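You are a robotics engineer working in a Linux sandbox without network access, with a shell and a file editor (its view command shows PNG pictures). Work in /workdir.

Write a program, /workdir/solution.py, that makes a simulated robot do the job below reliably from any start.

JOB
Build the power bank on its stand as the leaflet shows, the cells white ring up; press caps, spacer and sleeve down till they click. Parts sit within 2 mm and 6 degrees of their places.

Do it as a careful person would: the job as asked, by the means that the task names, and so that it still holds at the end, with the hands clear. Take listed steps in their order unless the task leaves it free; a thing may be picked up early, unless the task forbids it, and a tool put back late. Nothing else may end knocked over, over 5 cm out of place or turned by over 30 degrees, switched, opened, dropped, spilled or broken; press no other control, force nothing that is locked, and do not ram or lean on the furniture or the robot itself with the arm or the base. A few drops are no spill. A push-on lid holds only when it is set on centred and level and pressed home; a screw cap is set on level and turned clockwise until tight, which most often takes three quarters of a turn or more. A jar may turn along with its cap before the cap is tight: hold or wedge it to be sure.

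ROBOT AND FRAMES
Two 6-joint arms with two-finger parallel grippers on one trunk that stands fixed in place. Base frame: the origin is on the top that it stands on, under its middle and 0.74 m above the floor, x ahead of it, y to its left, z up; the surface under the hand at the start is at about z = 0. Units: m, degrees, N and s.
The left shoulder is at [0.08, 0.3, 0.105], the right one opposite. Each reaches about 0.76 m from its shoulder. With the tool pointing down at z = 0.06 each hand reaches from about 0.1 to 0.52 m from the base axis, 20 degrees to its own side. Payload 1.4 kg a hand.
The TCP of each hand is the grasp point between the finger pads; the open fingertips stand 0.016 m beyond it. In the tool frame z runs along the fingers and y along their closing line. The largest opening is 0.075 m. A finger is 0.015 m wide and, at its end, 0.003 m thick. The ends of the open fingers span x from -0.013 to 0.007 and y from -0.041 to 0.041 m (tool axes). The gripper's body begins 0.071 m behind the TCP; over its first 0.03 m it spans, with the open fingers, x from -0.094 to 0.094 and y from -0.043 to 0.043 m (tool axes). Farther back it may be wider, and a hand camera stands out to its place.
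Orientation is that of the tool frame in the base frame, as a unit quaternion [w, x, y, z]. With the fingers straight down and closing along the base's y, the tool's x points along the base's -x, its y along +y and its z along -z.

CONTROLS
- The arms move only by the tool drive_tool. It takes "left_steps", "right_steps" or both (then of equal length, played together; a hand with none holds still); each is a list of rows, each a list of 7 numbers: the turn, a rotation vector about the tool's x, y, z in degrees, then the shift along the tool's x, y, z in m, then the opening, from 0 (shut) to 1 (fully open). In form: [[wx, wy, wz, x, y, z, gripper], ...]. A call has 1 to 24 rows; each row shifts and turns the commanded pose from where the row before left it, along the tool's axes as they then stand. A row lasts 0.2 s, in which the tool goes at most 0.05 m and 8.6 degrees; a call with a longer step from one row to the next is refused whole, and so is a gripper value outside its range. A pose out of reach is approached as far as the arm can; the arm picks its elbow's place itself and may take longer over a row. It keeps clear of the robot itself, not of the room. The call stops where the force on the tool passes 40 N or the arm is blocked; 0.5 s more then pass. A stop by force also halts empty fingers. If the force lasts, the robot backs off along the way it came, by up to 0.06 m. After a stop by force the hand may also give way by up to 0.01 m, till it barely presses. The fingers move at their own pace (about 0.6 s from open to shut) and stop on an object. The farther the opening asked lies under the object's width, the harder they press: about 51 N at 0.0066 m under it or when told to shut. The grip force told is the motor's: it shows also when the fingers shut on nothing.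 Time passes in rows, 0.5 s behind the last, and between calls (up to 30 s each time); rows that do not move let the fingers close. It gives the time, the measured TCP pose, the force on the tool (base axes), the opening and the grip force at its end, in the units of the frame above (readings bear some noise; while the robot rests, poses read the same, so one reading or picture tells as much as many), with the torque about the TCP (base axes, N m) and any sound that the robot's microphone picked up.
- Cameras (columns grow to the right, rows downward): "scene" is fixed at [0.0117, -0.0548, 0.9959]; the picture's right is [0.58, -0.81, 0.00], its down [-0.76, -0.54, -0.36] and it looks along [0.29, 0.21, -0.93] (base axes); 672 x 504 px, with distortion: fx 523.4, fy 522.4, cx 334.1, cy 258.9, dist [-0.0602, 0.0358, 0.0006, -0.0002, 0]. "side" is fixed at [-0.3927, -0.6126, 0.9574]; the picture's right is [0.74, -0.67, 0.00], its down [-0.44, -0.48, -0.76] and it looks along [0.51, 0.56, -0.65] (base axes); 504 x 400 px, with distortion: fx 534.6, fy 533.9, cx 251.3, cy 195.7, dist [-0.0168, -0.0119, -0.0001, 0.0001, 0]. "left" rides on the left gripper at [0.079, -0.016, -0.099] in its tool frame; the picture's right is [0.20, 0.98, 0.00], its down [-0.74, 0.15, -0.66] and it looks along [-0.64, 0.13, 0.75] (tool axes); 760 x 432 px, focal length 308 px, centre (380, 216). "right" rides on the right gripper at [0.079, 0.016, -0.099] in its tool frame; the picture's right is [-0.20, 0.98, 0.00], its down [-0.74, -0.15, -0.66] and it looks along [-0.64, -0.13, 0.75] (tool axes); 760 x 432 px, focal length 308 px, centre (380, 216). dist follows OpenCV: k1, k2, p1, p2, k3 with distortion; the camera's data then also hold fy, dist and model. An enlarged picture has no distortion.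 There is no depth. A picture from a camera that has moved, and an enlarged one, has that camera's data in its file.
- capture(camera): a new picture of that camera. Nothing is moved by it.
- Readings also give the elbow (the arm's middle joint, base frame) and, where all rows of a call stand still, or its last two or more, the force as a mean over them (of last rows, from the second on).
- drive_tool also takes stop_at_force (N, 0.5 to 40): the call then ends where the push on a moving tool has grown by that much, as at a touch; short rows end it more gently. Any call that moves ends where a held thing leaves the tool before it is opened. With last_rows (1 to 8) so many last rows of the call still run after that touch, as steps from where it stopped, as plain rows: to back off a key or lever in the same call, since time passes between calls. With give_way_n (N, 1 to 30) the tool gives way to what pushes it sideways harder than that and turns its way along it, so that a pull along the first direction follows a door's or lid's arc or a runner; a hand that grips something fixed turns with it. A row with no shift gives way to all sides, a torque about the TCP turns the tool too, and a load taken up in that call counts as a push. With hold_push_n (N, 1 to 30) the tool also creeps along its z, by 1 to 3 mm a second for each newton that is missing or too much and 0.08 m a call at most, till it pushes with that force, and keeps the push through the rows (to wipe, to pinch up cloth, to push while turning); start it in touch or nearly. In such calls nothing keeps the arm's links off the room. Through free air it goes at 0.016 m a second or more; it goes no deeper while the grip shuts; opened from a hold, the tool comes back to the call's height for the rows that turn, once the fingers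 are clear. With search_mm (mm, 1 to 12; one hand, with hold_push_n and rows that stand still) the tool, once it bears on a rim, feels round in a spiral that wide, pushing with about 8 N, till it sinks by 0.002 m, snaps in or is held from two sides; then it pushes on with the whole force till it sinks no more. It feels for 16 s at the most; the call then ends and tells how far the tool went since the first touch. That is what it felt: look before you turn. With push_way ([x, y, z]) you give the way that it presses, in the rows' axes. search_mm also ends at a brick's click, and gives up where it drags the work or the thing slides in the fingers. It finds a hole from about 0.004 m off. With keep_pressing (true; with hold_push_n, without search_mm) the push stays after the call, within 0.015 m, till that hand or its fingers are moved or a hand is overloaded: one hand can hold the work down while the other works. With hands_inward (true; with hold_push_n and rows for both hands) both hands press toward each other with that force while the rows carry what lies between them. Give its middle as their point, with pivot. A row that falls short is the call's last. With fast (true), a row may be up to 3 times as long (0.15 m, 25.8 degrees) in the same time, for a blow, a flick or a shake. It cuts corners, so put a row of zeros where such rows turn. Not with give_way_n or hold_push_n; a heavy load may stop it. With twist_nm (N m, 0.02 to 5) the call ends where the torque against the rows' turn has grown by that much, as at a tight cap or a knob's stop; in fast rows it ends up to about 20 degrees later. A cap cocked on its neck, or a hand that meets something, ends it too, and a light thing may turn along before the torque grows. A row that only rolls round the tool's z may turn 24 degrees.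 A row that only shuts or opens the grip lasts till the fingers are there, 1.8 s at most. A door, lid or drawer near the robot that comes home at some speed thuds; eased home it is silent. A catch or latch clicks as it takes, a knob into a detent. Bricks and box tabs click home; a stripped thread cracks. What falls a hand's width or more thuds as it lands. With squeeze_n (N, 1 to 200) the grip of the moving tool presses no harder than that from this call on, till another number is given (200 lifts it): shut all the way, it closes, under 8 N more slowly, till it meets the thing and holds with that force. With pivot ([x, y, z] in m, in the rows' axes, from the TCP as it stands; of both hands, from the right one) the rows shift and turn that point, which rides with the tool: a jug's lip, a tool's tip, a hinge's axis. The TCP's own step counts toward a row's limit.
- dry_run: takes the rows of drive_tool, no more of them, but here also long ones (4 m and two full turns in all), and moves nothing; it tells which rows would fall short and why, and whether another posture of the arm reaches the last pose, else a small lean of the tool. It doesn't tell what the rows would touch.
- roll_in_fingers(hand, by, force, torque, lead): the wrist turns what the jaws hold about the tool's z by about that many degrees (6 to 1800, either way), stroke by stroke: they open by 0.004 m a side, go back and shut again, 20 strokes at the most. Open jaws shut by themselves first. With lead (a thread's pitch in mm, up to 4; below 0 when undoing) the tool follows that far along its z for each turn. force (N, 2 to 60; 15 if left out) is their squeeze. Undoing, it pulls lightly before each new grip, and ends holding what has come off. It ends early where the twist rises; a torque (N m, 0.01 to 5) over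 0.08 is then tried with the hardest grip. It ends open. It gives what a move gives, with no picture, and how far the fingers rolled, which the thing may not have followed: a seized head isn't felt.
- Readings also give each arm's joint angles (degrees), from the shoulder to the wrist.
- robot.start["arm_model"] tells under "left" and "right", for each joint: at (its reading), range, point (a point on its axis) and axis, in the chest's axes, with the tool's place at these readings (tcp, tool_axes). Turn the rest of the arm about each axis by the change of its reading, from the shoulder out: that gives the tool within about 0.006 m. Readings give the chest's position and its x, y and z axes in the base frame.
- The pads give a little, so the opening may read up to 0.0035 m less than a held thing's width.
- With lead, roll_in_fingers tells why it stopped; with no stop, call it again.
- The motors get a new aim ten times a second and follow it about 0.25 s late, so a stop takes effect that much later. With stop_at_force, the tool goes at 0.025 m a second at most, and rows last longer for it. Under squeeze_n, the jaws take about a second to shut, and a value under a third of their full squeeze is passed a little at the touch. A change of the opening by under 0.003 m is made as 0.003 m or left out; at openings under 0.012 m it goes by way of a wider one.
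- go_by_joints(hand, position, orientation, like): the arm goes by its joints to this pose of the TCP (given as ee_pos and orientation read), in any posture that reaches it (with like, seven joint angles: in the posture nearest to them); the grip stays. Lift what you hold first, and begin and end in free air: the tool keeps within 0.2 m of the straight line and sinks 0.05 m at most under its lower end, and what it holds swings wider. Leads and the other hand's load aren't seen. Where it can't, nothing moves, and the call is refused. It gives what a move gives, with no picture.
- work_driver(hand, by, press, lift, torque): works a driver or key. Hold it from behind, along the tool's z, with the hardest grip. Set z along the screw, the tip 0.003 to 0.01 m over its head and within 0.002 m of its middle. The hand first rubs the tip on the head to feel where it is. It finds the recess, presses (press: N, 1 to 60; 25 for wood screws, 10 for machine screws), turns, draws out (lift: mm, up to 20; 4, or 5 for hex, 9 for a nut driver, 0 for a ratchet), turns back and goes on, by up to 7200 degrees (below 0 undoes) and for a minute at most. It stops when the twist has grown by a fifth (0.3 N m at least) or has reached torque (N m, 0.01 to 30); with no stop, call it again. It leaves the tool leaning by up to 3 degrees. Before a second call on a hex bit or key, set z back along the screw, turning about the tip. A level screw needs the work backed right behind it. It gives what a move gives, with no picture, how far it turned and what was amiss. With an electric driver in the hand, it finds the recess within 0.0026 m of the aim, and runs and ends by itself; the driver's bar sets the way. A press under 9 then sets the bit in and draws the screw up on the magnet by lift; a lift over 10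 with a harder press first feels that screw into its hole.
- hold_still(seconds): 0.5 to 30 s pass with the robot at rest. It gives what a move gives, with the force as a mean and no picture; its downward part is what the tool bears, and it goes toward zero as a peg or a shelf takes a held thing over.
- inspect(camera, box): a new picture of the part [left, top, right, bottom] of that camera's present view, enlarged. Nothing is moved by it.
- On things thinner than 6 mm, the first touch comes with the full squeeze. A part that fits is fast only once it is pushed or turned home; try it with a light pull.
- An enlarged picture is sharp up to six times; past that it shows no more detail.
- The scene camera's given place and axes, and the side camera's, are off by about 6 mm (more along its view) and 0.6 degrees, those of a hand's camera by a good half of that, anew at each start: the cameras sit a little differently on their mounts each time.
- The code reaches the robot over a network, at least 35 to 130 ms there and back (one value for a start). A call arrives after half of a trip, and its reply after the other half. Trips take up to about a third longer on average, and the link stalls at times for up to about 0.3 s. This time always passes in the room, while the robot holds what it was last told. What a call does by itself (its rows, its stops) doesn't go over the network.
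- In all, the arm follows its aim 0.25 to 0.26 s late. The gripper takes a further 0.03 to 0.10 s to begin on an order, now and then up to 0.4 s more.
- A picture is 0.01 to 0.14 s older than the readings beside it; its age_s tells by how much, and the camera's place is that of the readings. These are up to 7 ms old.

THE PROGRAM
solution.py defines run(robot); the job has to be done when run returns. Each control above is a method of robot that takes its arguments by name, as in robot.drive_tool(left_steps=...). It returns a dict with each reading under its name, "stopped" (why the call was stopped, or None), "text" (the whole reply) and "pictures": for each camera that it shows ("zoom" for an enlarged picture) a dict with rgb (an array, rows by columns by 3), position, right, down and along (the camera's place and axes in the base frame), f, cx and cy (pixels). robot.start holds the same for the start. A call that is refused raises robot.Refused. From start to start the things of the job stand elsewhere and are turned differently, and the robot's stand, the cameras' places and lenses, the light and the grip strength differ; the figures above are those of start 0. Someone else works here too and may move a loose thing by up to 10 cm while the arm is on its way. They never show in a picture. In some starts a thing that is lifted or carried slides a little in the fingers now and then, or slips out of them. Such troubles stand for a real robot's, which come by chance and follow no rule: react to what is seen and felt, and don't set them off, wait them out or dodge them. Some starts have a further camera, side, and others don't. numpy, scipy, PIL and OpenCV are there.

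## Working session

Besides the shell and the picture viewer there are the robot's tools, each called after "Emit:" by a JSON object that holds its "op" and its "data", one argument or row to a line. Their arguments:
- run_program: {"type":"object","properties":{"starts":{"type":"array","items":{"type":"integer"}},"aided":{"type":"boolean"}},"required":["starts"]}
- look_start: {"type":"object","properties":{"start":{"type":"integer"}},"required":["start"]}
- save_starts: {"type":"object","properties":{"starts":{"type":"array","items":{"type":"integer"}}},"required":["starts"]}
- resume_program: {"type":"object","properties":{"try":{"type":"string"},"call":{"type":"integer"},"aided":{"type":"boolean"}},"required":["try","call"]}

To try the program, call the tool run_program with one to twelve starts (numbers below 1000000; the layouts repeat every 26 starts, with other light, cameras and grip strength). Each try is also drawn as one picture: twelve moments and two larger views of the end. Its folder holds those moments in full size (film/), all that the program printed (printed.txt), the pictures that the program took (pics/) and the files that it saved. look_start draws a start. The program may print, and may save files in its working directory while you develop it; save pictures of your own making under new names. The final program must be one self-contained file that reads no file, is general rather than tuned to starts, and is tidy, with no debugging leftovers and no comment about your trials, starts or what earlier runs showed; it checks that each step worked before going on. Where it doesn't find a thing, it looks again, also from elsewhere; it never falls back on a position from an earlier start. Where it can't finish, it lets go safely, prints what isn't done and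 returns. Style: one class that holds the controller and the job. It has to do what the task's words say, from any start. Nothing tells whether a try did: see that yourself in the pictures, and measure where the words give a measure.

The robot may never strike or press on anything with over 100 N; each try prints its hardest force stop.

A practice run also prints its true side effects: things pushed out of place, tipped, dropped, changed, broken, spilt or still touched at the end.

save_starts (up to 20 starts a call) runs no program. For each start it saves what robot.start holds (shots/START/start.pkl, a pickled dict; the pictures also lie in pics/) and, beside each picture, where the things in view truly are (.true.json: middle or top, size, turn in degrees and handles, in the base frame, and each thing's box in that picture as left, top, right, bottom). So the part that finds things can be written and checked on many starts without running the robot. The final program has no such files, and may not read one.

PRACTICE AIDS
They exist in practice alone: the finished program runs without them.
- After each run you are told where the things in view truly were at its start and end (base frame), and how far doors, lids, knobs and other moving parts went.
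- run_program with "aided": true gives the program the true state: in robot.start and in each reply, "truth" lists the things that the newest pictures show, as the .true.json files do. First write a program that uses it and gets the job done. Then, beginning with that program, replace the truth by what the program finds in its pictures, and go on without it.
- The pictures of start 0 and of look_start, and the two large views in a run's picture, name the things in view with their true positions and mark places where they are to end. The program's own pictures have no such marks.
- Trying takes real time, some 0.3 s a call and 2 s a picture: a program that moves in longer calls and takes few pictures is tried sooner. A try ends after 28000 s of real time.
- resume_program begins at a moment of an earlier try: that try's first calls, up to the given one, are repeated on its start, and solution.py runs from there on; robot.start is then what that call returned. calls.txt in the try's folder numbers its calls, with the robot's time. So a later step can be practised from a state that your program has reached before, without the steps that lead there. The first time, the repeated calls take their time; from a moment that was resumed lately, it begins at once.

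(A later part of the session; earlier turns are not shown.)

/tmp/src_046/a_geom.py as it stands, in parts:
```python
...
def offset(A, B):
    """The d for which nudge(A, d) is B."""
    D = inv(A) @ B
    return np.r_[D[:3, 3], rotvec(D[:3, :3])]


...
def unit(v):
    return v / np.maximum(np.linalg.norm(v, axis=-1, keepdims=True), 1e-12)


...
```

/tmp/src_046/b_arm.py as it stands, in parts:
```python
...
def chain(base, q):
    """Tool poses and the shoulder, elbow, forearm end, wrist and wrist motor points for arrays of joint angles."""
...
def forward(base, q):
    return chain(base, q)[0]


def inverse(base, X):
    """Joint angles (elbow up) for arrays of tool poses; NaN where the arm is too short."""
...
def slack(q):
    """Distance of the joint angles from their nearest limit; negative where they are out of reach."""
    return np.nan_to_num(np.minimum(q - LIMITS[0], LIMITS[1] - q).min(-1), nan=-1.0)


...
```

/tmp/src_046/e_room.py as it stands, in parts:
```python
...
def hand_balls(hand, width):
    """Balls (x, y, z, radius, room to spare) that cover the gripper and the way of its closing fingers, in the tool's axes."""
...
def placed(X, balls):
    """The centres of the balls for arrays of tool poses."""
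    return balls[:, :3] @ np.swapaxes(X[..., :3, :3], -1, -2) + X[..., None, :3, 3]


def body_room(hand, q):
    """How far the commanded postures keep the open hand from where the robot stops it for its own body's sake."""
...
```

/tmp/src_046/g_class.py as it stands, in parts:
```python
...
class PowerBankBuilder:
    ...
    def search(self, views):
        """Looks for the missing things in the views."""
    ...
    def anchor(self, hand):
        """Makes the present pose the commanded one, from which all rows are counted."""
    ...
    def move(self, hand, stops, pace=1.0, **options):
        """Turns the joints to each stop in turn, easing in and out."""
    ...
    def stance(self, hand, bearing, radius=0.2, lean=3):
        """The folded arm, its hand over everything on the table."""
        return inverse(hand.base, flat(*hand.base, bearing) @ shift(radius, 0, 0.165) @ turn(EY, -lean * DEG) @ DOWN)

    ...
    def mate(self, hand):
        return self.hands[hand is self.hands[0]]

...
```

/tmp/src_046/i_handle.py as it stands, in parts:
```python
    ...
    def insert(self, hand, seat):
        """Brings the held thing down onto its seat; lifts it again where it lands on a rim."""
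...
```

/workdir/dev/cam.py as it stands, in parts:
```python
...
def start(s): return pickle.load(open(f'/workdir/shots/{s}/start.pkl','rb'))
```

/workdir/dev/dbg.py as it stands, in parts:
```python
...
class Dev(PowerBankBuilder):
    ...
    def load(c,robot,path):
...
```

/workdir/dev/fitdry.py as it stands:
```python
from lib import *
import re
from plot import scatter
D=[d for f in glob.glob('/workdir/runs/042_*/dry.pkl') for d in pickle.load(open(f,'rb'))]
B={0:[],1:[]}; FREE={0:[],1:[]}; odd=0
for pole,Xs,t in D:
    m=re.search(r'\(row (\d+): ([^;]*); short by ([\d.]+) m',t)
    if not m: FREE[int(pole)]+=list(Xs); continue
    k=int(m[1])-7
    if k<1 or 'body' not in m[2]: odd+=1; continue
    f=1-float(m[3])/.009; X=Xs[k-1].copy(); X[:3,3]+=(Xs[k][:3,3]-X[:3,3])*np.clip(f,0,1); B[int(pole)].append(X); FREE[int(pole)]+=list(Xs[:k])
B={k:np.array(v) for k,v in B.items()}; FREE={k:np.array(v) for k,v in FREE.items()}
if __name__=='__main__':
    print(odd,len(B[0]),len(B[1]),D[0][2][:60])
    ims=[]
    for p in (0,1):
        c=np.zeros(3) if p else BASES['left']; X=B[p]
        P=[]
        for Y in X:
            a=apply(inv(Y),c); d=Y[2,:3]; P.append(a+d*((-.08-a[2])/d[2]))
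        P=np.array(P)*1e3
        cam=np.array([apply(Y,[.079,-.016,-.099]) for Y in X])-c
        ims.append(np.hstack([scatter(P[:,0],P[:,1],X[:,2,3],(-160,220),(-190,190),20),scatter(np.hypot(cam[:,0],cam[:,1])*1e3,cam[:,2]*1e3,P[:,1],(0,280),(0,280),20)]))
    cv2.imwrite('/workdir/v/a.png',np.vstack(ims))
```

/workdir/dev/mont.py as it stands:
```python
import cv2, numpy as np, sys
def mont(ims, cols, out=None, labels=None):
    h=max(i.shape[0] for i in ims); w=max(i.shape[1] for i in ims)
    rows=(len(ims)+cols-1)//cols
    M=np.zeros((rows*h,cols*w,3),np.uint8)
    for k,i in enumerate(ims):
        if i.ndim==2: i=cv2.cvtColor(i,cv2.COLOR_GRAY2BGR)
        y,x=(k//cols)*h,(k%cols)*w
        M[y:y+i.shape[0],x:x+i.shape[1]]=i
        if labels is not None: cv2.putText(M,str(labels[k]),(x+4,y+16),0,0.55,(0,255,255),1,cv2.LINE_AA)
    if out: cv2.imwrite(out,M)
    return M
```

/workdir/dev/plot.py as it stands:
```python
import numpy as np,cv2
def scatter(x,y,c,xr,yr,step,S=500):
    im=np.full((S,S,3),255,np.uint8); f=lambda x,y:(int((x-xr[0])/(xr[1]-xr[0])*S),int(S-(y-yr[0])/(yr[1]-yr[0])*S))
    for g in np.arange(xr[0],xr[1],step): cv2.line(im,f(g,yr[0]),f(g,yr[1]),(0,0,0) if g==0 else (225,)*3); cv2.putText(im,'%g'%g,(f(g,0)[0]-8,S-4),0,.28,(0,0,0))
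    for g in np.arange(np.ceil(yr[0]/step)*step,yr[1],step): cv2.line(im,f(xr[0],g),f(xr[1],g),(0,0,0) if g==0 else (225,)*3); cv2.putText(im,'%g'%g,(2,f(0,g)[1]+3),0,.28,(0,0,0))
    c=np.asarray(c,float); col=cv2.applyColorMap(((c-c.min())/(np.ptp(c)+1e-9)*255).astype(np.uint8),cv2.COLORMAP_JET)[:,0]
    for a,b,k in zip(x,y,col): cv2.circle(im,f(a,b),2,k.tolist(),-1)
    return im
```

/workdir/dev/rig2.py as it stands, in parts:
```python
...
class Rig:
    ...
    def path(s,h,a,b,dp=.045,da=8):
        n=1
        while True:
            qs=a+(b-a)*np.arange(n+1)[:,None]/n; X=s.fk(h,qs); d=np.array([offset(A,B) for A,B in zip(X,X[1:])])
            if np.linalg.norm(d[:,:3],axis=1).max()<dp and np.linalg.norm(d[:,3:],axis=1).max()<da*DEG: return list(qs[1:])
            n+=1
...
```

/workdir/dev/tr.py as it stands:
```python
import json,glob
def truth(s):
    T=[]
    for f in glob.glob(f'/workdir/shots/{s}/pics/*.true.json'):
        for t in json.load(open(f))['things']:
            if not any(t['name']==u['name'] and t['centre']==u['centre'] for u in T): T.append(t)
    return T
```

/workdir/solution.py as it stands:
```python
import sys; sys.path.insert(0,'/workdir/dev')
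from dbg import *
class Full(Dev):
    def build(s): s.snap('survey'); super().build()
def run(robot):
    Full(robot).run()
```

```bash
cd /workdir; cat dev/sol_dry.py; echo ------; cat dev/fitdry7.py; ls -la runs/042_*/dry.pkl; sed -n 1,12p runs/042_start0/printed.txt | cut -c1-300
```

```text
import sys,re; sys.path.insert(0,'/workdir/dev')
from dbg import *
def rows(Xs,o=.5): return [[*(d[3:]/DEG).tolist(),*d[:3].tolist(),o] for d in (offset(A,B) for A,B in zip(Xs,Xs[1:]))]
def run(robot):
    b=Dev(robot); b.keep=False
    for h in b.hands:
        be=h.read[0]; b.anchor(h); b.move(h,[b.stance(h,be,.32,10),b.stance(h,be)])
    L,R=b.hands
    b.move(R,[b.stance(R,-60*DEG)])
    def edge(c,a,z,Rr,o=.5,r0=.23):
        u=np.array([np.cos(a*DEG),np.sin(a*DEG),0]); Xs=np.array([frame(p=c+u*r+EZ*z)@Rr for r in r0-np.arange(18)*.011])
        q=inverse(L.base,Xs); n=int(np.argmin(np.r_[slack(q)>1*DEG,False]))
        if n<2: return '  ?'
        t=robot.dry_run(left_steps=rows(list(forward(L.base,np.linspace(L.aim,q[0],7)))[:-1]+list(Xs[:n]),o))['text']
        m=re.search(r'\(row (\d+): ([^;]*); short by ([\d.]+) m',t)
        if not m: return '<%.0f'%(1e3*(r0-(n-1)*.011))
        return ('%.0f'%(1e3*(r0-(int(m[1])-7)*.011+float(m[3])))) + ('' if 'body' in m[2] else '!')
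    zs=(.016,.03,.05,.07,.09,.11,.13)
    for name,c,As in (('base',L.base,(0,30,60,90)),('pole',np.zeros(3),(0,45,90))):
        for yaw in (0,90,-90):
            for a in As:
                g=a*(name=='base')+yaw-70*(name=='pole')
                print(name,'yaw',g,'bearing',a,*[edge(c,a,z,turn(EZ,g*DEG)@DOWN) for z in zs])
    print('open',[edge(L.base,0,.03,turn(EZ,90*DEG)@DOWN,o) for o in (0,.5,1)])
    for a in (50,70,90): print('probe pole',a,*[edge(np.zeros(3),a,z,turn(EZ,(a+180)*DEG)@turn(EY,-70*DEG)@DOWN,0,.2-.06*(a>60)) for z in (.02,.05,.08,.12,.16,.2,.3)])
    for lean in (20,40,55): print('inward',lean,*[edge(L.base,0,z,turn(EY,lean*DEG)@DOWN,0) for z in zs])
    # hand to hand
    for name,A,Bq in (('opposed',0,0),('crossed',0,90)):
      for o in (.15,.5):
        for off in (0,.03,.06):
            C=shift(.27,0,.2); XL=C@turn(EX,-90*DEG)@DOWN@turn(EZ,np.pi/2)@shift(z=-TIP); XR=C@turn(EX,90*DEG)@DOWN@turn(EZ,-np.pi/2+Bq*DEG)@shift(off,0,-TIP)
            gaps=.1-np.arange(14)*.01; XRs=[XR@shift(z=-g) for g in gaps]; ql=inverse(L.base,XL); qr=inverse(R.base,np.array(XRs))
            t=robot.dry_run(left_steps=rows(list(forward(L.base,np.linspace(L.aim,ql,11)))+[XL]*13,.15),right_steps=rows(list(forward(R.base,np.linspace(R.aim,qr[0],11)))+XRs[1:],o))['text']
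            print(name,o,off,f2(ql/DEG,0),f2(qr[-1]/DEG,0),t[:260])
------
from fitdry import *
from scipy.optimize import least_squares
def cen(X,b): return b[:,:3]@np.swapaxes(X[:,:3,:3],1,2)+X[:,None,:3,3]
hb=hand_balls(.075); hb=hb[np.abs(hb[:,:2]-[.079,.012]).sum(1)>1e-6]; hb[np.abs(hb[:,0]-.079)<1e-6,1]=-.016
def sdf(D): D=np.stack(D); return np.linalg.norm(np.maximum(D,0),axis=0)+np.minimum(D.max(0),0)
def zone(X,v,b,p):
    C=cen(X,b)
    if p:
        r=np.hypot(C[...,0],C[...,1]); return np.minimum(sdf([r-v[0],C[...,2]-v[1]]),r-v[2]+v[3]*C[...,2]*10)-b[:,3]
    q=inverse(BASES['left'],X); C=C-BASES['left']; S=about(2,q[:,0])@SHOULDER
    return np.minimum(sdf([np.abs(C[...,0])-v[0],np.abs(C[...,1])-v[1],C[...,2]-v[2]]),np.linalg.norm(C-S[:,None],axis=-1)-v[3])-b[:,3]
for name,b in (('all',hb),('few',np.array([(4,39,14,2),(4,-39,14,2),(-5,39,14,2),(-5,-39,14,2),(-3,48,-32,11),(-3,-48,-32,11),(-8,52,-50,14),(-8,-52,-50,14),(-80,52,-50,14),(-80,-52,-50,14),(-45,48,-32,11),(-45,-48,-32,11),(79,0,-99,20),(30,0,-85,20),(-44,0,-120,30)])*1e-3)):
  for p,x0 in ((0,[.04,.11,.05,.055]),(1,[.06,.07,.04,.01])):
    res=lambda v:np.r_[zone(B[p],v,b,p).min(1),np.minimum(zone(FREE[p][::3],v,b,p).min(1),0)]*1e3
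    s=least_squares(res,x0,loss='soft_l1',f_scale=3,x_scale=.01); r=res(s.x); n=len(B[p]); low=B[p][:,2,3]<.06
    print(name,p,s.x*1e3,np.percentile(r[:n],[1,5,25,50,75,95,99]).round(0),np.percentile(r[:n][low],[1,5,25,50,75,95,99]).round(0))
-rw-r--r-- 1 agent agent 1069098 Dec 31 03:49 runs/042_start0/dry.pkl
-rw-r--r-- 1 agent agent 1083336 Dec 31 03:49 runs/042_start1/dry.pkl
dict_keys(['stopped', 'text', 'left hand would fall short', 'pictures']) left hand would fall short: row 16, 17, 18, 19, 20, 21, 22, 23 (row 16: the arm would meet the robot's body; short by 0.008 m and 0.0 degrees; no clear posture reaches the last pose from here)
dict_keys(['stopped', 'text', 'left hand would fall short', 'pictures']) left hand would fall short: row 20, 21, 22, 23 (row 20: the arm would meet the robot's body; short by 0.006 m and 0.0 degrees; no clear posture reaches the last pose from here)
dict_keys(['stopped', 'text', 'left hand would fall short', 'pictures']) left hand would fall short: row 20, 21, 22, 23 (row 20: the arm would meet the robot's body; short by 0.004 m and 0.0 degrees; no clear posture reaches the last pose from here; it does with the tool turned by [-10.0, 11.0, -2.0
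72.82097101211548
```

View /workdir/runs/046_start23/film.png

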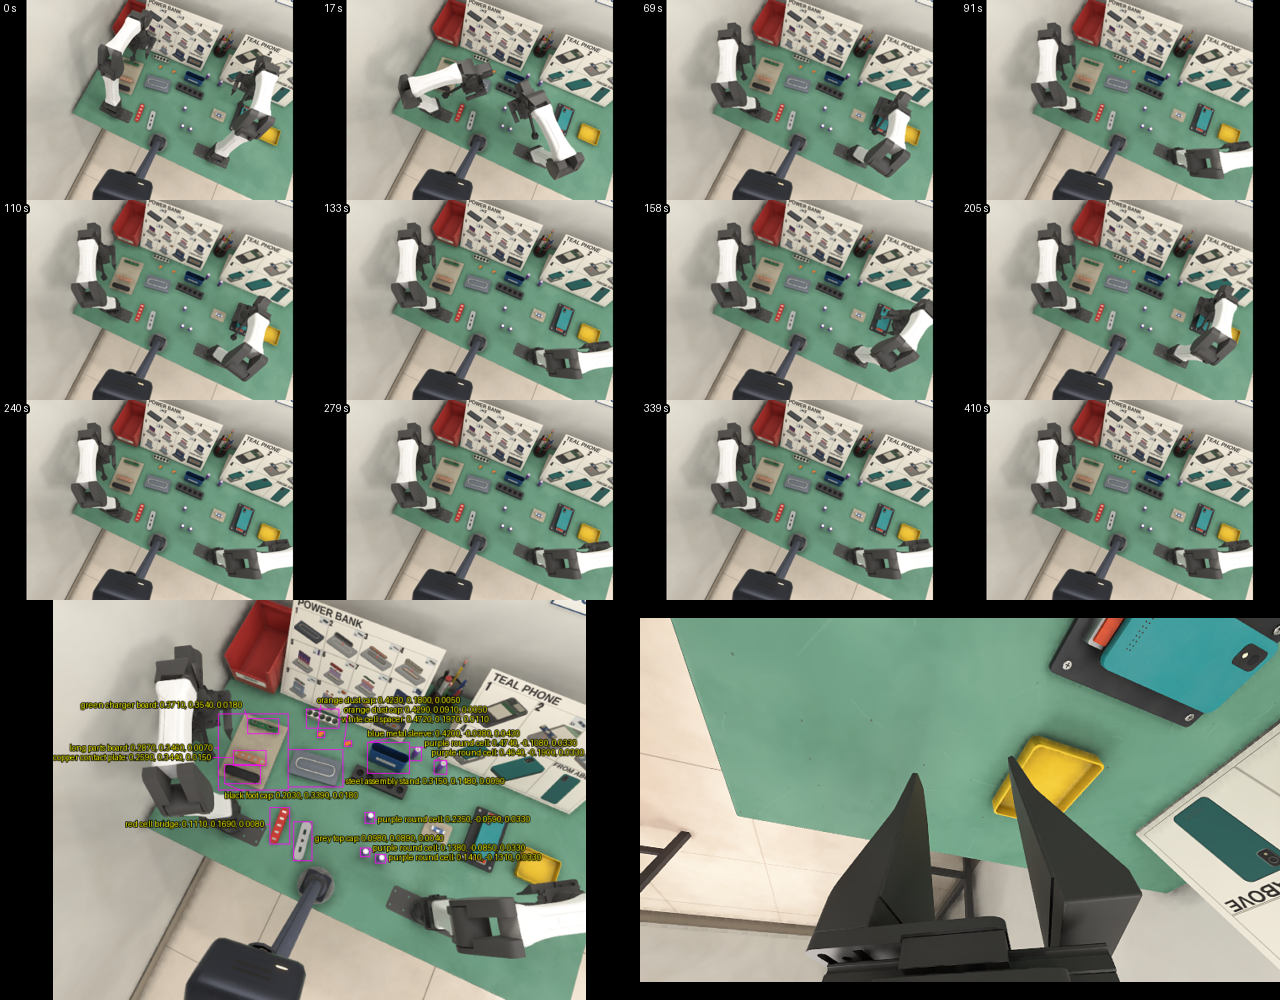

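```bash
cd /workdir; cat > /tmp/st.py <<'E'
import glob,re,collections,numpy as np
S=collections.defaultdict(list)
for f in sorted(glob.glob('runs/0[34]*/log.txt')):
    if int(f[5:8])<33: continue
    L=open(f).read().split('\n')
    for i,l in enumerate(L):
        m=re.match(r'\d+ PLAN ([a-z ]+) \[',l)
        if not m: continue
        k=m[1]; hov=[]; cen=[]; ok=None
        for j in range(i+1,min(i+60,len(L))):
            x=L[j]
            if 'TROUBLE' in x: ok='T'; break
            if ' width ' in x: ok='T' if any('gripped well' in y for y in L[j:j+6]) else 'ok'; break
            o=re.match(r'\d+ observe %s (?:left|right) f(\d+) (?:OK|NO) (?:None|m([\d.]+) s([\d.]+))'%k,x)
            if o: (hov if o[1]=='307' else cen).append((float(o[2] or 0),float(o[3] or 0)))
        if ok=='ok' and hov and cen: S[k].append((max(hov)[0],cen[0][0],cen[0][1],f[5:-8]))
for k,v in S.items():
    a=np.array([x[:2] for x in v]); print(k,len(v),'hover',np.sort(a[:,0])[:6],'centre',[(x[1],x[2],x[3][:3]+x[3][9:]) for x in sorted(v,key=lambda x:x[1])[:4]])
E
python3 /tmp/st.py; grep -h -A0 "IDENT True" -B4 runs/04[456]*/log.txt | grep -E "observe|IDENT" | awk '/IDENT/{print s; s=""; next}{s=s" | "$3" "$(NF-8)" "$(NF-7)" "$(NF-6)}' | cut -c1-120 | head -50
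```

```text
foot cap 25 hover [0.92 1.   1.   1.   1.   1.  ] centre [(0.92, 0.61, '0455'), (0.99, 1.0, '0455'), (1.0, 1.0, '03310'), (1.0, 1.0, '03321')]
plate 31 hover [0.94 0.96 0.97 0.97 0.97 0.97] centre [(0.91, 1.0, '0456'), (0.91, 1.0, '04620'), (0.92, 1.0, '0333'), (0.92, 1.0, '0403')]
spacer 24 hover [0.93 0.94 0.97 0.97 0.97 0.97] centre [(0.9, 1.0, '03914'), (0.95, 0.78, '04618'), (0.97, 1.0, '03617'), (0.99, 0.9, '03914')]
cell 128 hover [0.68 0.68 0.77 0.84 0.85 0.86] centre [(0.42, 1.0, '0395'), (0.61, 0.49, '0395'), (0.79, 1.0, '0337'), (0.82, 0.71, '0395')]
bridge 21 hover [0.96 0.99 0.99 1.   1.   1.  ] centre [(0.98, 1.0, '04618'), (0.99, 1.0, '03310'), (0.99, 1.0, '03617'), (0.99, 1.0, '03914')]
board 23 hover [0.81 0.85 0.91 0.91 0.94 0.95] centre [(0.7, 1.0, '0408'), (0.81, 1.0, '0455'), (0.82, 1.0, '03617'), (0.83, 1.0, '0403')]
sleeve 16 hover [0.87 0.89 0.9  0.91 0.91 0.92] centre [(0.82, 0.91, '0369'), (0.84, 0.92, '03321'), (0.87, 0.98, '0365'), (0.88, 0.85, '03310')]
top cap 21 hover [0.91 0.94 0.95 0.97 0.97 0.98] centre [(0.91, 1.0, '03310'), (0.94, 0.75, '04622'), (0.95, 1.0, '04615'), (0.97, 1.0, '04624')]
dust cap 52 hover [0.7  0.81 0.83 0.89 0.92 0.93] centre [(0.4, 0.75, '0390'), (0.68, 1.0, '0402'), (0.77, 1.0, '0403'), (0.79, 1.0, '0390')]
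 | cell OK m0.86 s1.00 | cell OK m0.98 s0.91 | cell OK m0.83 s1.00
 | cell OK m0.96 s1.00 | cell OK m0.97 s1.00 | cell OK m0.98 s1.00
 | dust NO m0.54 s1.00 | dust OK m0.96 s1.00 | dust OK m0.99 s1.00
 | plate OK m0.96 s1.00 | plate OK m0.99 s1.00 | plate OK m0.95 s1.00
 | dust OK m0.97 s1.00 | dust OK m0.89 s0.60 | dust OK m0.96 s1.00
 | foot OK m0.78 s1.00 | foot OK m0.82 s1.00 | foot OK m0.85 s1.00
 | foot OK m0.82 s0.78 | foot OK m0.99 s0.89 | foot OK m0.90 s0.78
 | dust NO m0.42 s1.00 | dust OK m0.90 s1.00 | dust OK m0.86 s1.00
 | cell OK m0.89 s1.00 | cell OK m1.00 s1.00 | cell OK m0.99 s1.00
 | dust NO m0.45 s1.00 | dust OK m0.86 s1.00 | dust OK m0.85 s1.00
 | plate OK m1.00 s1.00 | plate OK m0.99 s1.00 | plate OK m0.89 s1.00
 | board NO m0.19 s0.93 | board OK m0.72 s0.98 | board OK m0.78 s1.00
 | dust NO m0.36 s1.00 | dust OK m0.85 s1.00 | dust OK m0.84 s1.00
 | cell NO m0.16 s1.00 | cell OK m0.83 s1.00 | cell OK m0.96 s1.00
 | cell OK m0.88 s0.79 | cell OK m0.93 s1.00
 | sleeve OK m0.69 s0.99 | sleeve OK m0.83 s1.00 | sleeve OK m0.83 s0.99
 | board OK m0.75 s1.00 | board OK m0.93 s1.00 | board OK m0.89 s1.00
 | board OK m0.75 s1.00 | board OK m0.90 s1.00 | board OK m0.92 s1.00
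 | board OK m0.82 s1.00 | board OK m0.94 s1.00 | board OK m0.92 s1.00
 | board OK m0.76 s1.00 | board OK m0.92 s1.00 | board OK m0.93 s1.00
 | board OK m0.97 s1.00 | board OK m0.92 s1.00 | board OK m0.92 s1.00
 | board OK m0.88 s1.00 | board OK m0.93 s1.00 | board OK m0.96 s1.00
 | board OK m0.88 s1.00 | board OK m0.94 s1.00 | board OK m0.96 s1.00
 | board OK m0.96 s1.00 | board OK m0.93 s1.00 | board OK m0.93 s1.00
 | cell OK m0.88 s1.00 | cell OK m1.00 s1.00
 | dust NO m0.56 s1.00 | dust OK m0.93 s1.00 | dust OK m0.96 s1.00
 | plate OK m0.84 s1.00 | plate OK m0.91 s1.00 | plate OK m0.91 s1.00
 | plate NO m0.51 s1.00 | plate OK m0.95 s1.00 | plate OK m0.89 s1.00
 | spacer NO m0.42 s0.98 | spacer OK m1.00 s1.00 | spacer OK m0.99 s1.00
 | board OK m0.83 s1.00 | board OK m0.89 s1.00 | board OK m0.89 s1.00
 | bridge OK m1.00 s1.00 | bridge OK m0.99 s1.00 | bridge OK m0.96 s1.00
 | bridge OK m1.00 s1.00 | bridge OK m0.99 s1.00 | bridge OK m0.99 s1.00
 | foot NO m0.41 s0.92 | foot OK m0.71 s1.00 | foot NO m0.36 s0.97
 | foot NO m0.16 s1.00 | foot OK m0.85 s0.62 | foot NO m0.09 s1.00
 | foot NO m0.36 s1.00 | foot OK m0.75 s0.57 | foot NO m0.35 s1.00
 | foot NO m0.18 s1.00 | foot OK m0.76 s0.86 | foot NO m0.25 s0.83
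 | foot NO m0.18 s1.00 | foot OK m0.86 s0.62 | foot NO m0.17 s1.00
 | foot NO m0.08 s1.00 | foot OK m0.86 s0.62 | foot NO m0.16 s1.00
 | foot NO m0.09 s1.00 | foot OK m0.85 s0.62 | foot NO m0.16 s1.00
```

```bash
cd /workdir; cat dev/fitdry.py; cat runs/042_start0/solution.py | head -40
```

```text
from lib import *
import re
from plot import scatter
D=[d for f in glob.glob('/workdir/runs/042_*/dry.pkl') for d in pickle.load(open(f,'rb'))]
B={0:[],1:[]}; FREE={0:[],1:[]}; odd=0
for pole,Xs,t in D:
    m=re.search(r'\(row (\d+): ([^;]*); short by ([\d.]+) m',t)
    if not m: FREE[int(pole)]+=list(Xs); continue
    k=int(m[1])-7
    if k<1 or 'body' not in m[2]: odd+=1; continue
    f=1-float(m[3])/.009; X=Xs[k-1].copy(); X[:3,3]+=(Xs[k][:3,3]-X[:3,3])*np.clip(f,0,1); B[int(pole)].append(X); FREE[int(pole)]+=list(Xs[:k])
B={k:np.array(v) for k,v in B.items()}; FREE={k:np.array(v) for k,v in FREE.items()}
if __name__=='__main__':
    print(odd,len(B[0]),len(B[1]),D[0][2][:60])
    ims=[]
    for p in (0,1):
        c=np.zeros(3) if p else BASES['left']; X=B[p]
        P=[]
        for Y in X:
            a=apply(inv(Y),c); d=Y[2,:3]; P.append(a+d*((-.08-a[2])/d[2]))
        P=np.array(P)*1e3
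        cam=np.array([apply(Y,[.079,-.016,-.099]) for Y in X])-c
        ims.append(np.hstack([scatter(P[:,0],P[:,1],X[:,2,3],(-160,220),(-190,190),20),scatter(np.hypot(cam[:,0],cam[:,1])*1e3,cam[:,2]*1e3,P[:,1],(0,280),(0,280),20)]))
    cv2.imwrite('/workdir/v/a.png',np.vstack(ims))
import sys; sys.path.insert(0,'/workdir/dev')
from dbg import *
def rows(Xs): return [[*(d[3:]/DEG).tolist(),*d[:3].tolist(),.5] for d in (offset(A,B) for A,B in zip(Xs,Xs[1:]))]
def run(robot):
    b=Dev(robot); b.keep=False
    for h in b.hands:
        be=h.read[0]; b.anchor(h); b.move(h,[b.stance(h,be,.32,10),b.stance(h,be)])
    L,R=b.hands
    b.move(R,[b.stance(R,-60*DEG)])
    rng=np.random.default_rng(int(robot.start['left_ee_pos'][0]*1e4)); out=[]
    t0=time.time()
    while len(out)<450:
        pole=rng.random()<.4
        c=np.zeros(3) if pole else L.base
        a=(rng.uniform(-30,75) if pole else rng.uniform(-100,100))*DEG; u=np.array([np.cos(a),np.sin(a),0])
        z=rng.uniform(.015,.14); Rr=turn(EZ,a*(not pole)+rng.uniform(-116,116)*DEG-pole*1.2)@turn(EY,rng.uniform(-30,30)*DEG)@turn(EX,rng.normal(0,8)*DEG)@DOWN
        Xs=np.array([frame(p=c+u*r+EZ*z)@Rr for r in np.linspace(.21,.21-17*.009,18)])
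        q=inverse(L.base,Xs); ok=slack(q)>2*DEG
        n=int(np.argmin(np.r_[ok,False]))
        if n<10: continue
        lead=list(forward(L.base,np.linspace(L.aim,q[0],7)))[:-1]
        r=robot.dry_run(left_steps=rows(lead+list(Xs[:n])))
        out.append((pole,Xs[:n],r['text']))
        if len(out)<4: print(r.keys(),r['text'][:700])
    pickle.dump(out,open('dry.pkl','wb')); print(time.time()-t0)
```

```bash
cd /workdir; cat > solution.py <<'E'
import sys; sys.path.insert(0,'/workdir/dev')
from dbg import *
def rows(Xs): return [[*(d[3:]/DEG).tolist(),*d[:3].tolist(),.5] for d in (offset(A,B) for A,B in zip(Xs,Xs[1:]))]
def rough(h,q):
    b=hand_balls(h,.075); X,J=chain(h.base,q); p=placed(X,b); a=J[...,:1,:]; d=J[...,1:2,:]-a
    t=np.clip(np.sum((p-a)*d,-1)/np.sum(d*d,-1),0,1)
    return np.minimum(body_room(h,q),(np.linalg.norm(p-a-t[...,None]*d,axis=-1)-b[:,3]-.045).min(-1)),(p[...,2]-b[:,3]).min(-1)
def run(robot):
    b=Dev(robot); b.keep=False
    for h in b.hands:
        be=h.read[0]; b.anchor(h); b.move(h,[b.stance(h,be,.32,10),b.stance(h,be)])
    rng=np.random.default_rng(int(robot.start['left_ee_pos'][0]*1e4)); out=[]
    for h in b.hands:
        m=b.mate(h); b.move(m,[b.stance(m,np.sign(m.base[1])*60*DEG)]); b.move(h,[b.stance(h,0)]); n0=len(out)
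        while len(out)<n0+500:
            q=rng.uniform(*LIMITS,(4000,6)); q[:,0]=rng.uniform(-110,110,4000)*DEG; X=forward(h.base,q)
            ok=(X[:,2,3]>.012)&(X[:,2,3]<.24)&(X[:,2,2]<-.25)&(X[:,0,3]>0.02)&(slack(q)>3*DEG); q=q[ok]; r,low=rough(h,q); q=q[(np.abs(r)<.012)&(low>0)]
            for c in q:
                g=(rough(h,c+1e-3*np.eye(6))[0]-rough(h,c)[0])/1e-3; d=unit(unit(g)+.5*unit(rng.normal(size=6))); d/=max(d@g,.1)
                Q=c+np.outer(np.linspace(.05,-.03,17),d); good=(slack(Q)>1*DEG)&(np.abs(inverse(h.base,forward(h.base,Q))-Q).max(1)<1e-3)
                i=int(np.argmax(good)); n=int(np.argmin(np.r_[good[i:],False])); Q=Q[i:i+n]
                if n<10: continue
                lead=list(forward(h.base,np.linspace(h.aim,Q[0],8)))[:-1]
                try: t=robot.dry_run(**{h.name+'_steps':rows(lead+list(forward(h.base,Q)))})['text']
                except robot.Refused: continue
                out.append((h.name,Q,t))
    pickle.dump(out,open('dry.pkl','wb'))
E
```

```text
(no output)
```

Emit:
{"op": "run_program", "data": {
  "starts": [18,20]
}}

```text
start 18: the program ran to its end; ended at 140 s after 1032 calls; force stops 0; side effects: none; picture: runs/047_start18/film.png
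truly, at the start (base frame, m): steel assembly stand middle [0.363, 0.243, 0.009], turned -59.0 degrees; copper contact plate middle [0.194, 0.476, 0.015], turned -103.0 degrees; purple round cell middle [0.433, 0.385, 0.033], turned -172.0 degrees; purple round cell middle [0.213, -0.026, 0.033], turned 63.0 degrees; purple round cell middle [0.228, 0.132, 0.033], turned 165.0 degrees; purple round cell middle [0.464, 0.233, 0.033], turned 106.0 degrees; purple round cell middle [0.22, 0.09, 0.033], turned 99.0 degrees; red cell bridge middle [0.28, 0.554, 0.011], turned -103.0 degrees; green charger board middle [0.303, 0.451, 0.018], turned -103.0 degrees; black foot cap middle [0.139, 0.488, 0.018], turned -103.0 degrees; white cell spacer middle [0.175, 0.208, 0.011], turned 127.0 degrees; blue metal sleeve middle [0.443, 0.024, 0.015], turned 87.0 degrees; grey top cap middle [0.278, 0.019, 0.004], turned 79.0 degrees; orange dust cap middle [0.199, 0.014, 0.005], turned -64.0 degrees; orange dust cap middle [0.387, -0.1, 0.005], turned -19.0 degrees; teal phone back middle [0.324, -0.29, 0.031], turned -90.0 degrees
truly, at the end (base frame, m): steel assembly stand middle [0.363, 0.243, 0.009], turned -59.0 degrees; copper contact plate middle [0.194, 0.476, 0.015], turned -103.0 degrees; purple round cell middle [0.433, 0.385, 0.033], turned -172.0 degrees; purple round cell middle [0.213, -0.026, 0.033], turned 63.0 degrees; purple round cell middle [0.228, 0.132, 0.033], turned 165.0 degrees; purple round cell middle [0.464, 0.233, 0.033], turned 106.0 degrees; purple round cell middle [0.22, 0.09, 0.033], turned 99.0 degrees; red cell bridge middle [0.28, 0.554, 0.011], turned -103.0 degrees; green charger board middle [0.303, 0.451, 0.018], turned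 -103.0 degrees; black foot cap middle [0.139, 0.488, 0.018], turned -103.0 degrees; white cell spacer middle [0.175, 0.208, 0.011], turned 127.0 degrees; blue metal sleeve middle [0.443, 0.024, 0.015], turned 87.0 degrees; grey top cap middle [0.278, 0.019, 0.004], turned 79.0 degrees; orange dust cap middle [0.199, 0.014, 0.005], turned -64.0 degrees; orange dust cap middle [0.387, -0.1, 0.005], turned -19.0 degrees; teal phone back middle [0.324, -0.29, 0.031], turned -90.0 degrees

start 20: the program crashed; ended at 59 s after 510 calls; force stops 0; side effects: none; picture: runs/047_start20/film.png
truly, at the start (base frame, m): steel assembly stand middle [0.294, 0.167, 0.009], turned -86.0 degrees; copper contact plate middle [0.311, 0.379, 0.015], turned -88.0 degrees; purple round cell middle [0.452, 0.174, 0.033], turned 5.0 degrees; purple round cell middle [0.42, 0.131, 0.033], turned 148.0 degrees; purple round cell middle [0.272, -0.022, 0.033], turned -119.0 degrees; purple round cell middle [0.303, -0.144, 0.033], turned 120.0 degrees; purple round cell middle [0.441, -0.053, 0.033], turned -107.0 degrees; red cell bridge middle [0.367, 0.381, 0.013], turned -88.0 degrees; green charger board middle [0.423, 0.382, 0.018], turned -88.0 degrees; black foot cap middle [0.255, 0.378, 0.018], turned -88.0 degrees; white cell spacer middle [0.155, 0.262, 0.011], turned -68.0 degrees; blue metal sleeve middle [0.142, 0.038, 0.015], turned 151.0 degrees; grey top cap middle [0.136, -0.114, 0.004], turned -14.0 degrees; orange dust cap middle [0.475, -0.127, 0.005], turned 81.0 degrees; orange dust cap middle [0.255, -0.084, 0.005], turned -149.0 degrees; teal phone back middle [0.324, -0.39, 0.031], turned -90.0 degrees
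truly, at the end (base frame, m): steel assembly stand middle [0.294, 0.167, 0.009], turned -86.0 degrees; copper contact plate middle [0.311, 0.379, 0.015], turned -88.0 degrees; purple round cell middle [0.452, 0.174, 0.033], turned 5.0 degrees; purple round cell middle [0.42, 0.131, 0.033], turned 148.0 degrees; purple round cell middle [0.272, -0.022, 0.033], turned -119.0 degrees; purple round cell middle [0.303, -0.144, 0.033], turned 120.0 degrees; purple round cell middle [0.441, -0.053, 0.033], turned -107.0 degrees; red cell bridge middle [0.367, 0.381, 0.013], turned -88.0 degrees; green charger board middle [0.423, 0.382, 0.018], turned -88.0 degrees; black foot cap middle [0.255, 0.378, 0.018], turned -88.0 degrees; white cell spacer middle [0.155, 0.262, 0.011], turned -68.0 degrees; blue metal sleeve middle [0.142, 0.038, 0.015], turned 151.0 degrees; grey top cap middle [0.136, -0.114, 0.004], turned -14.0 degrees; orange dust cap middle [0.475, -0.127, 0.005], turned 81.0 degrees; orange dust cap middle [0.255, -0.084, 0.005], turned -149.0 degrees; long parts board middle [0.339, 0.38, 0.007], turned -88.0 degrees
Traceback (most recent call last):
  File "solution.py", line 14, in run
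    m=b.mate(h); b.move(m,[b.stance(m,np.sign(m.base[1])*60*DEG)]); b.move(h,[b.stance(h,0)]); n0=len(out)
                 ~~~~~~^^^^^^^^^^^^^^^^^^^^^^^^^^^^^^^^^^^^^^^^^^^
  File "ALL", line 1477, in move
    self.follow(hand, goals[1:], **options)
    ~~~~~~~~~~~^^^^^^^^^^^^^^^^^^^^^^^^^^^^
  File "/workdir/dev/dbg.py", line 47, in follow
    try: super().follow(hand,goals,scatter,**o)
         ~~~~~~~~~~~~~~^^^^^^^^^^^^^^^^^^^^^^^^
  File "ALL", line 1452, in follow
    self.send(hand, aims, **options)
    ~~~~~~~~~^^^^^^^^^^^^^^^^^^^^^^^
  File "/workdir/dev/dbg.py", line 51, in send
    try: super().send(hand,aims,**o)
         ~~~~~~~~~~~~^^^^^^^^^^^^^^^
  File "ALL", line 1436, in send
    raise Trouble(f'the {hand.name} arm was stopped: {self.reading["stopped"] or "out of reach"}')
lib.Trouble: the left arm was stopped: stopped in row 13 (left hand): the arm was blocked (forearm on something outside); the commanded pose is now the measured one
```

```bash
cd /workdir/dev; cat > fitdry8.py <<'E'
from lib import *
import re
D=pickle.load(open('/workdir/runs/047_start18/dry.pkl','rb'))
B=[];F=[];odd=0
for name,Q,t in D:
    m=re.search(r'\(row (\d+): ([^;]*); short by ([\d.]+) m and ([\d.]+)',t)
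    if not m: F+=[(name,q) for q in Q]; continue
    k=int(m[1])-7
    if k<1 or 'body' not in m[2]: odd+=1; continue
    B.append((name,(Q[k-1]+Q[k])/2)); F+=[(name,q) for q in Q[:k]]
H={n:Record(base=BASES[n]) for n in BASES}
def feats(L):
    out=[]
    for n in BASES:
        q=np.array([x for m,x in L if m==n]); h=H[n]; b=hand_balls(h,.075); X,J=chain(h.base,q); p=placed(X,b); out.append((h,q,p,J,b))
    return out
def parts(f,v):
    res=[]
    for h,q,p,J,b in f:
        a=J[:,:1]; d=J[:,1:2]-a; t=np.clip(np.sum((p-a)*d,-1)/np.sum(d*d,-1),0,1)
        g=[np.linalg.norm(p-a,axis=-1)-v[0],np.linalg.norm(p-a-t[...,None]*d,axis=-1)-v[1],np.hypot(p[...,0],p[...,1])-v[2]+v[3]*10*np.minimum(p[...,2],v[7])]
        bb=[]
        for base in BASES.values():
            o=np.abs(p-base)-v[4:7]; bb.append(np.linalg.norm(np.maximum(o,0),axis=-1)+np.minimum(o.max(-1),0))
        res.append(np.stack(g+[np.min(bb,0)],1)-b[:,3])
    return np.concatenate(res)
fb,ff=feats(B),feats(F[::2])
if __name__=='__main__':
    print(len(B),len(F),odd)
    for v in ([.055,0,.068,.036,.041,.116,.057,1],[.055,.04,.068,.036,.041,.116,.057,1]):
        G=parts(fb,np.array(v)); r=G.min((1,2))*1e3; w=G.min(2).argmin(1); ball=G.min(1).argmin(1)
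        print(np.percentile(r,[1,5,25,50,75,95,99,100]).round(0))
        for k in range(4):
            if (w==k).any(): print(' zone',k,(w==k).sum(),np.percentile(r[w==k],[1,25,50,75,95,100]).round(0))
    b=fb[0][4]
    for k in np.unique(ball): print(k,b[k,:4]*1e3,[( z,(s:=(ball==k)&(w==z)).sum(),np.percentile(r[s],[10,50,90]).round(0).tolist()) for z in range(4) if ((ball==k)&(w==z)).sum()>3]) if (ball==k).sum()>5 else 0
E
python3 fitdry8.py | sed 's/np.int64//g'
```

```text
877 10795 98
[-21. -17. -11.  -5.   0.  11.  27.  50.]
 zone 0 562 [-20. -11.  -5.   1.  12.  50.]
 zone 2 106 [-28. -11.  -6.  -1.  13.  39.]
 zone 3 209 [-21. -10.  -6.  -2.   5.  45.]
[-21. -17. -11.  -6.  -0.   6.  13.  50.]
 zone 0 504 [-20. -12.  -6.  -0.   5.  50.]
 zone 1 61 [-15.  -9.  -4.   2.  11.  14.]
 zone 2 106 [-28. -11.  -6.  -1.  13.  39.]
 zone 3 206 [-21. -10.  -6.  -2.   4.  45.]
0 [-3.  38.9 14.5  1.5] [(2, (4), [-7.0, -1.0, 1.0]), (3, (4), [-9.0, -3.0, -1.0])]
1 [ 4.  38.9 14.5  1.5] [(2, (10), [-14.0, -9.0, -2.0]), (3, (15), [-9.0, -1.0, 3.0])]
10 [  1.   43.5 -16.    6. ] [(3, (5), [-9.0, -9.0, -3.0])]
13 [ -3.   48.5 -32.   11. ] [(0, (8), [-16.0, -12.0, -10.0]), (3, (6), [-16.0, -10.0, -1.0])]
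14 [-80.   51.5 -50.   14. ] [(0, (24), [-13.0, -4.0, 3.0]), (3, (20), [-12.0, -5.0, 4.0])]
15 [-45.   51.5 -50.   14. ] [(0, (12), [-13.0, 0.0, 6.0])]
16 [ -8.   51.5 -50.   14. ] [(0, (41), [-15.0, -4.0, 7.0]), (2, (6), [-9.0, -2.0, 2.0]), (3, (9), [-8.0, -4.0, -0.0])]
17 [ -3.  -38.9  14.5   1.5] [(3, (5), [-12.0, -3.0, 3.0])]
18 [  4.  -38.9  14.5   1.5] [(2, (10), [-15.0, -7.0, -2.0]), (3, (8), [-6.0, -3.0, -1.0])]
25 [-29.  -43.5 -16.    6. ] [(3, (5), [-9.0, -5.0, -2.0])]
27 [  1.  -43.5 -16.    6. ] []
30 [ -3.  -48.5 -32.   11. ] [(0, (9), [-16.0, -13.0, -8.0]), (3, (6), [-17.0, -11.0, -5.0])]
31 [-80.  -51.5 -50.   14. ] [(0, (29), [-12.0, -4.0, 3.0]), (2, (9), [-14.0, -9.0, 7.0]), (3, (13), [-14.0, -7.0, 4.0])]
32 [-45.  -51.5 -50.   14. ] [(0, (13), [-12.0, -8.0, 4.0])]
33 [ -8.  -51.5 -50.   14. ] [(0, (51), [-10.0, -1.0, 5.0]), (2, (4), [-11.0, -9.0, -6.0]), (3, (7), [-8.0, -6.0, -1.0])]
34 [-77. -27. -64.  18.] [(0, (11), [-6.0, -0.0, 3.0])]
36 [-77.  27. -64.  18.] [(0, (12), [-6.0, 1.0, 8.0])]
46 [ 79. -16. -99.  20.] [(0, (175), [-15.0, -5.0, 2.0]), (1, (61), [-13.0, -4.0, 6.0]), (2, (15), [-15.0, -10.0, 0.0]), (3, (67), [-16.0, -7.0, 4.0])]
47 [ 50.   0. -90.  16.] [(0, (26), [-21.0, -10.0, -4.0])]
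50 [ -44.    0. -135.   30.] [(0, (10), [-11.0, -7.0, 1.0])]
51 [ -44.    0. -166.   36.] [(0, (58), [-17.0, -14.0, -1.0]), (2, (12), [-14.0, -2.0, 16.0])]
52 [ -44.    0. -200.   36.] [(2, (6), [-30.0, -17.0, -7.0])]
```

```bash
cd /workdir/dev; cat > /tmp/t3.py <<'E'
import sys; sys.path.insert(0,'/workdir/dev')
from fitdry8 import *
v=np.array([.055,.05,.068,.036,.041,.116,.057,1])
G=parts(fb,v); r=G.min((1,2))*1e3; print(np.percentile(r,[1,5,25,50,75,95,99,100]).round(0))
Q=np.concatenate([f[1] for f in fb]); J=np.concatenate([f[3] for f in fb]); P=np.concatenate([f[2] for f in fb]); n=len(fb[0][1])
for i in np.argsort(-r)[:14]:
    z,k=np.unravel_index(G[i].argmin(),G[i].shape); print('LR'[int(i>=n)],'%.0f'%r[i],z,k,(Q[i]/DEG).round(0),'elbow',J[i,1],'fore',J[i,2],'wrist',J[i,3],'cam',P[i,46])
E
python3 /tmp/t3.py
```

```text
[-23. -18. -12.  -7.  -1.   5.  12.  45.]
L 45 3 14 [-101.   53.  -43.   83.   61.   87.] elbow [0.015 0.072 0.262] fore [-0.034 -0.175  0.279] wrist [-0.033 -0.17   0.205] cam [ 0.086 -0.175  0.28 ]
L 40 1 46 [-100.   -9.   41.   57.   82.   -4.] elbow [0.063 0.319 0.366] fore [0.024 0.083 0.287] wrist [0.023 0.082 0.213] cam [0.106 0.191 0.177]
R 39 2 51 [ 98.  -2.  38.  59. -54. -33.] elbow [ 0.059 -0.291  0.369] fore [ 0.025 -0.059  0.274] wrist [ 0.026 -0.066  0.201] cam [ 0.127 -0.163  0.214]
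R 34 2 15 [107.   3.   2.  54. -28. -85.] elbow [ 0.05  -0.266  0.369] fore [-0.023 -0.027  0.405] wrist [-0.034  0.009  0.341] cam [0.105 0.028 0.326]
R 26 2 48 [104.  -5.   1.  51. -34.  33.] elbow [ 0.06  -0.301  0.368] fore [ 0.002 -0.067  0.444] wrist [-0.01  -0.018  0.39 ] cam [-0.038 -0.026  0.252]
R 17 2 51 [102.  -3.  27.  49. -60. -59.] elbow [ 0.058 -0.293  0.369] fore [ 0.005 -0.051  0.322] wrist [ 0.001 -0.031  0.251] cam [ 0.124 -0.094  0.277]
L 15 2 31 [-106.   12.   -8.   79.   39.   54.] elbow [0.04  0.23  0.364] fore [-0.029 -0.008  0.41 ] wrist [-0.032 -0.018  0.337] cam [0.1   0.034 0.33 ]
R 13 2 47 [77. -3. 44. -2. 22. 86.] elbow [ 0.062 -0.292  0.369] fore [ 0.111 -0.075  0.251] wrist [ 0.124 -0.019  0.203] cam [-0.008  0.029  0.199]
L 13 3 31 [-103.   51.  -34.   72.   49.   38.] elbow [0.008 0.082 0.273] fore [-0.051 -0.163  0.259] wrist [-0.051 -0.164  0.186] cam [ 0.063 -0.082  0.186]
R 12 2 8 [ 77. -15.  27.  52.  34.   2.] elbow [ 0.05  -0.346  0.36 ] fore [ 0.105 -0.1    0.367] wrist [ 0.113 -0.069  0.3  ] cam [ 0.038 -0.146  0.208]
L 12 2 11 [-94. -19.  33.  65. -18.  70.] elbow [0.065 0.364 0.355] fore [0.046 0.113 0.354] wrist [0.045 0.098 0.282] cam [0.132 0.128 0.175]
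R 10 2 27 [ 96.  -8.  18.  56. -19. 102.] elbow [ 0.062 -0.317  0.366] fore [ 0.036 -0.067  0.382] wrist [ 0.033 -0.037  0.314] cam [-0.064  0.032  0.238]
L 10 2 43 [-102.  -17.   17.   57.   -3.   80.] elbow [0.071 0.355 0.358] fore [0.021 0.114 0.415] wrist [0.013 0.076 0.352] cam [0.124 0.045 0.27 ]
L 10 2 46 [-99.  21.  19.  24.  70.  -5.] elbow [0.042 0.188 0.352] fore [ 0.006 -0.036  0.242] wrist [ 0.001 -0.068  0.176] cam [0.069 0.01  0.08 ]
```

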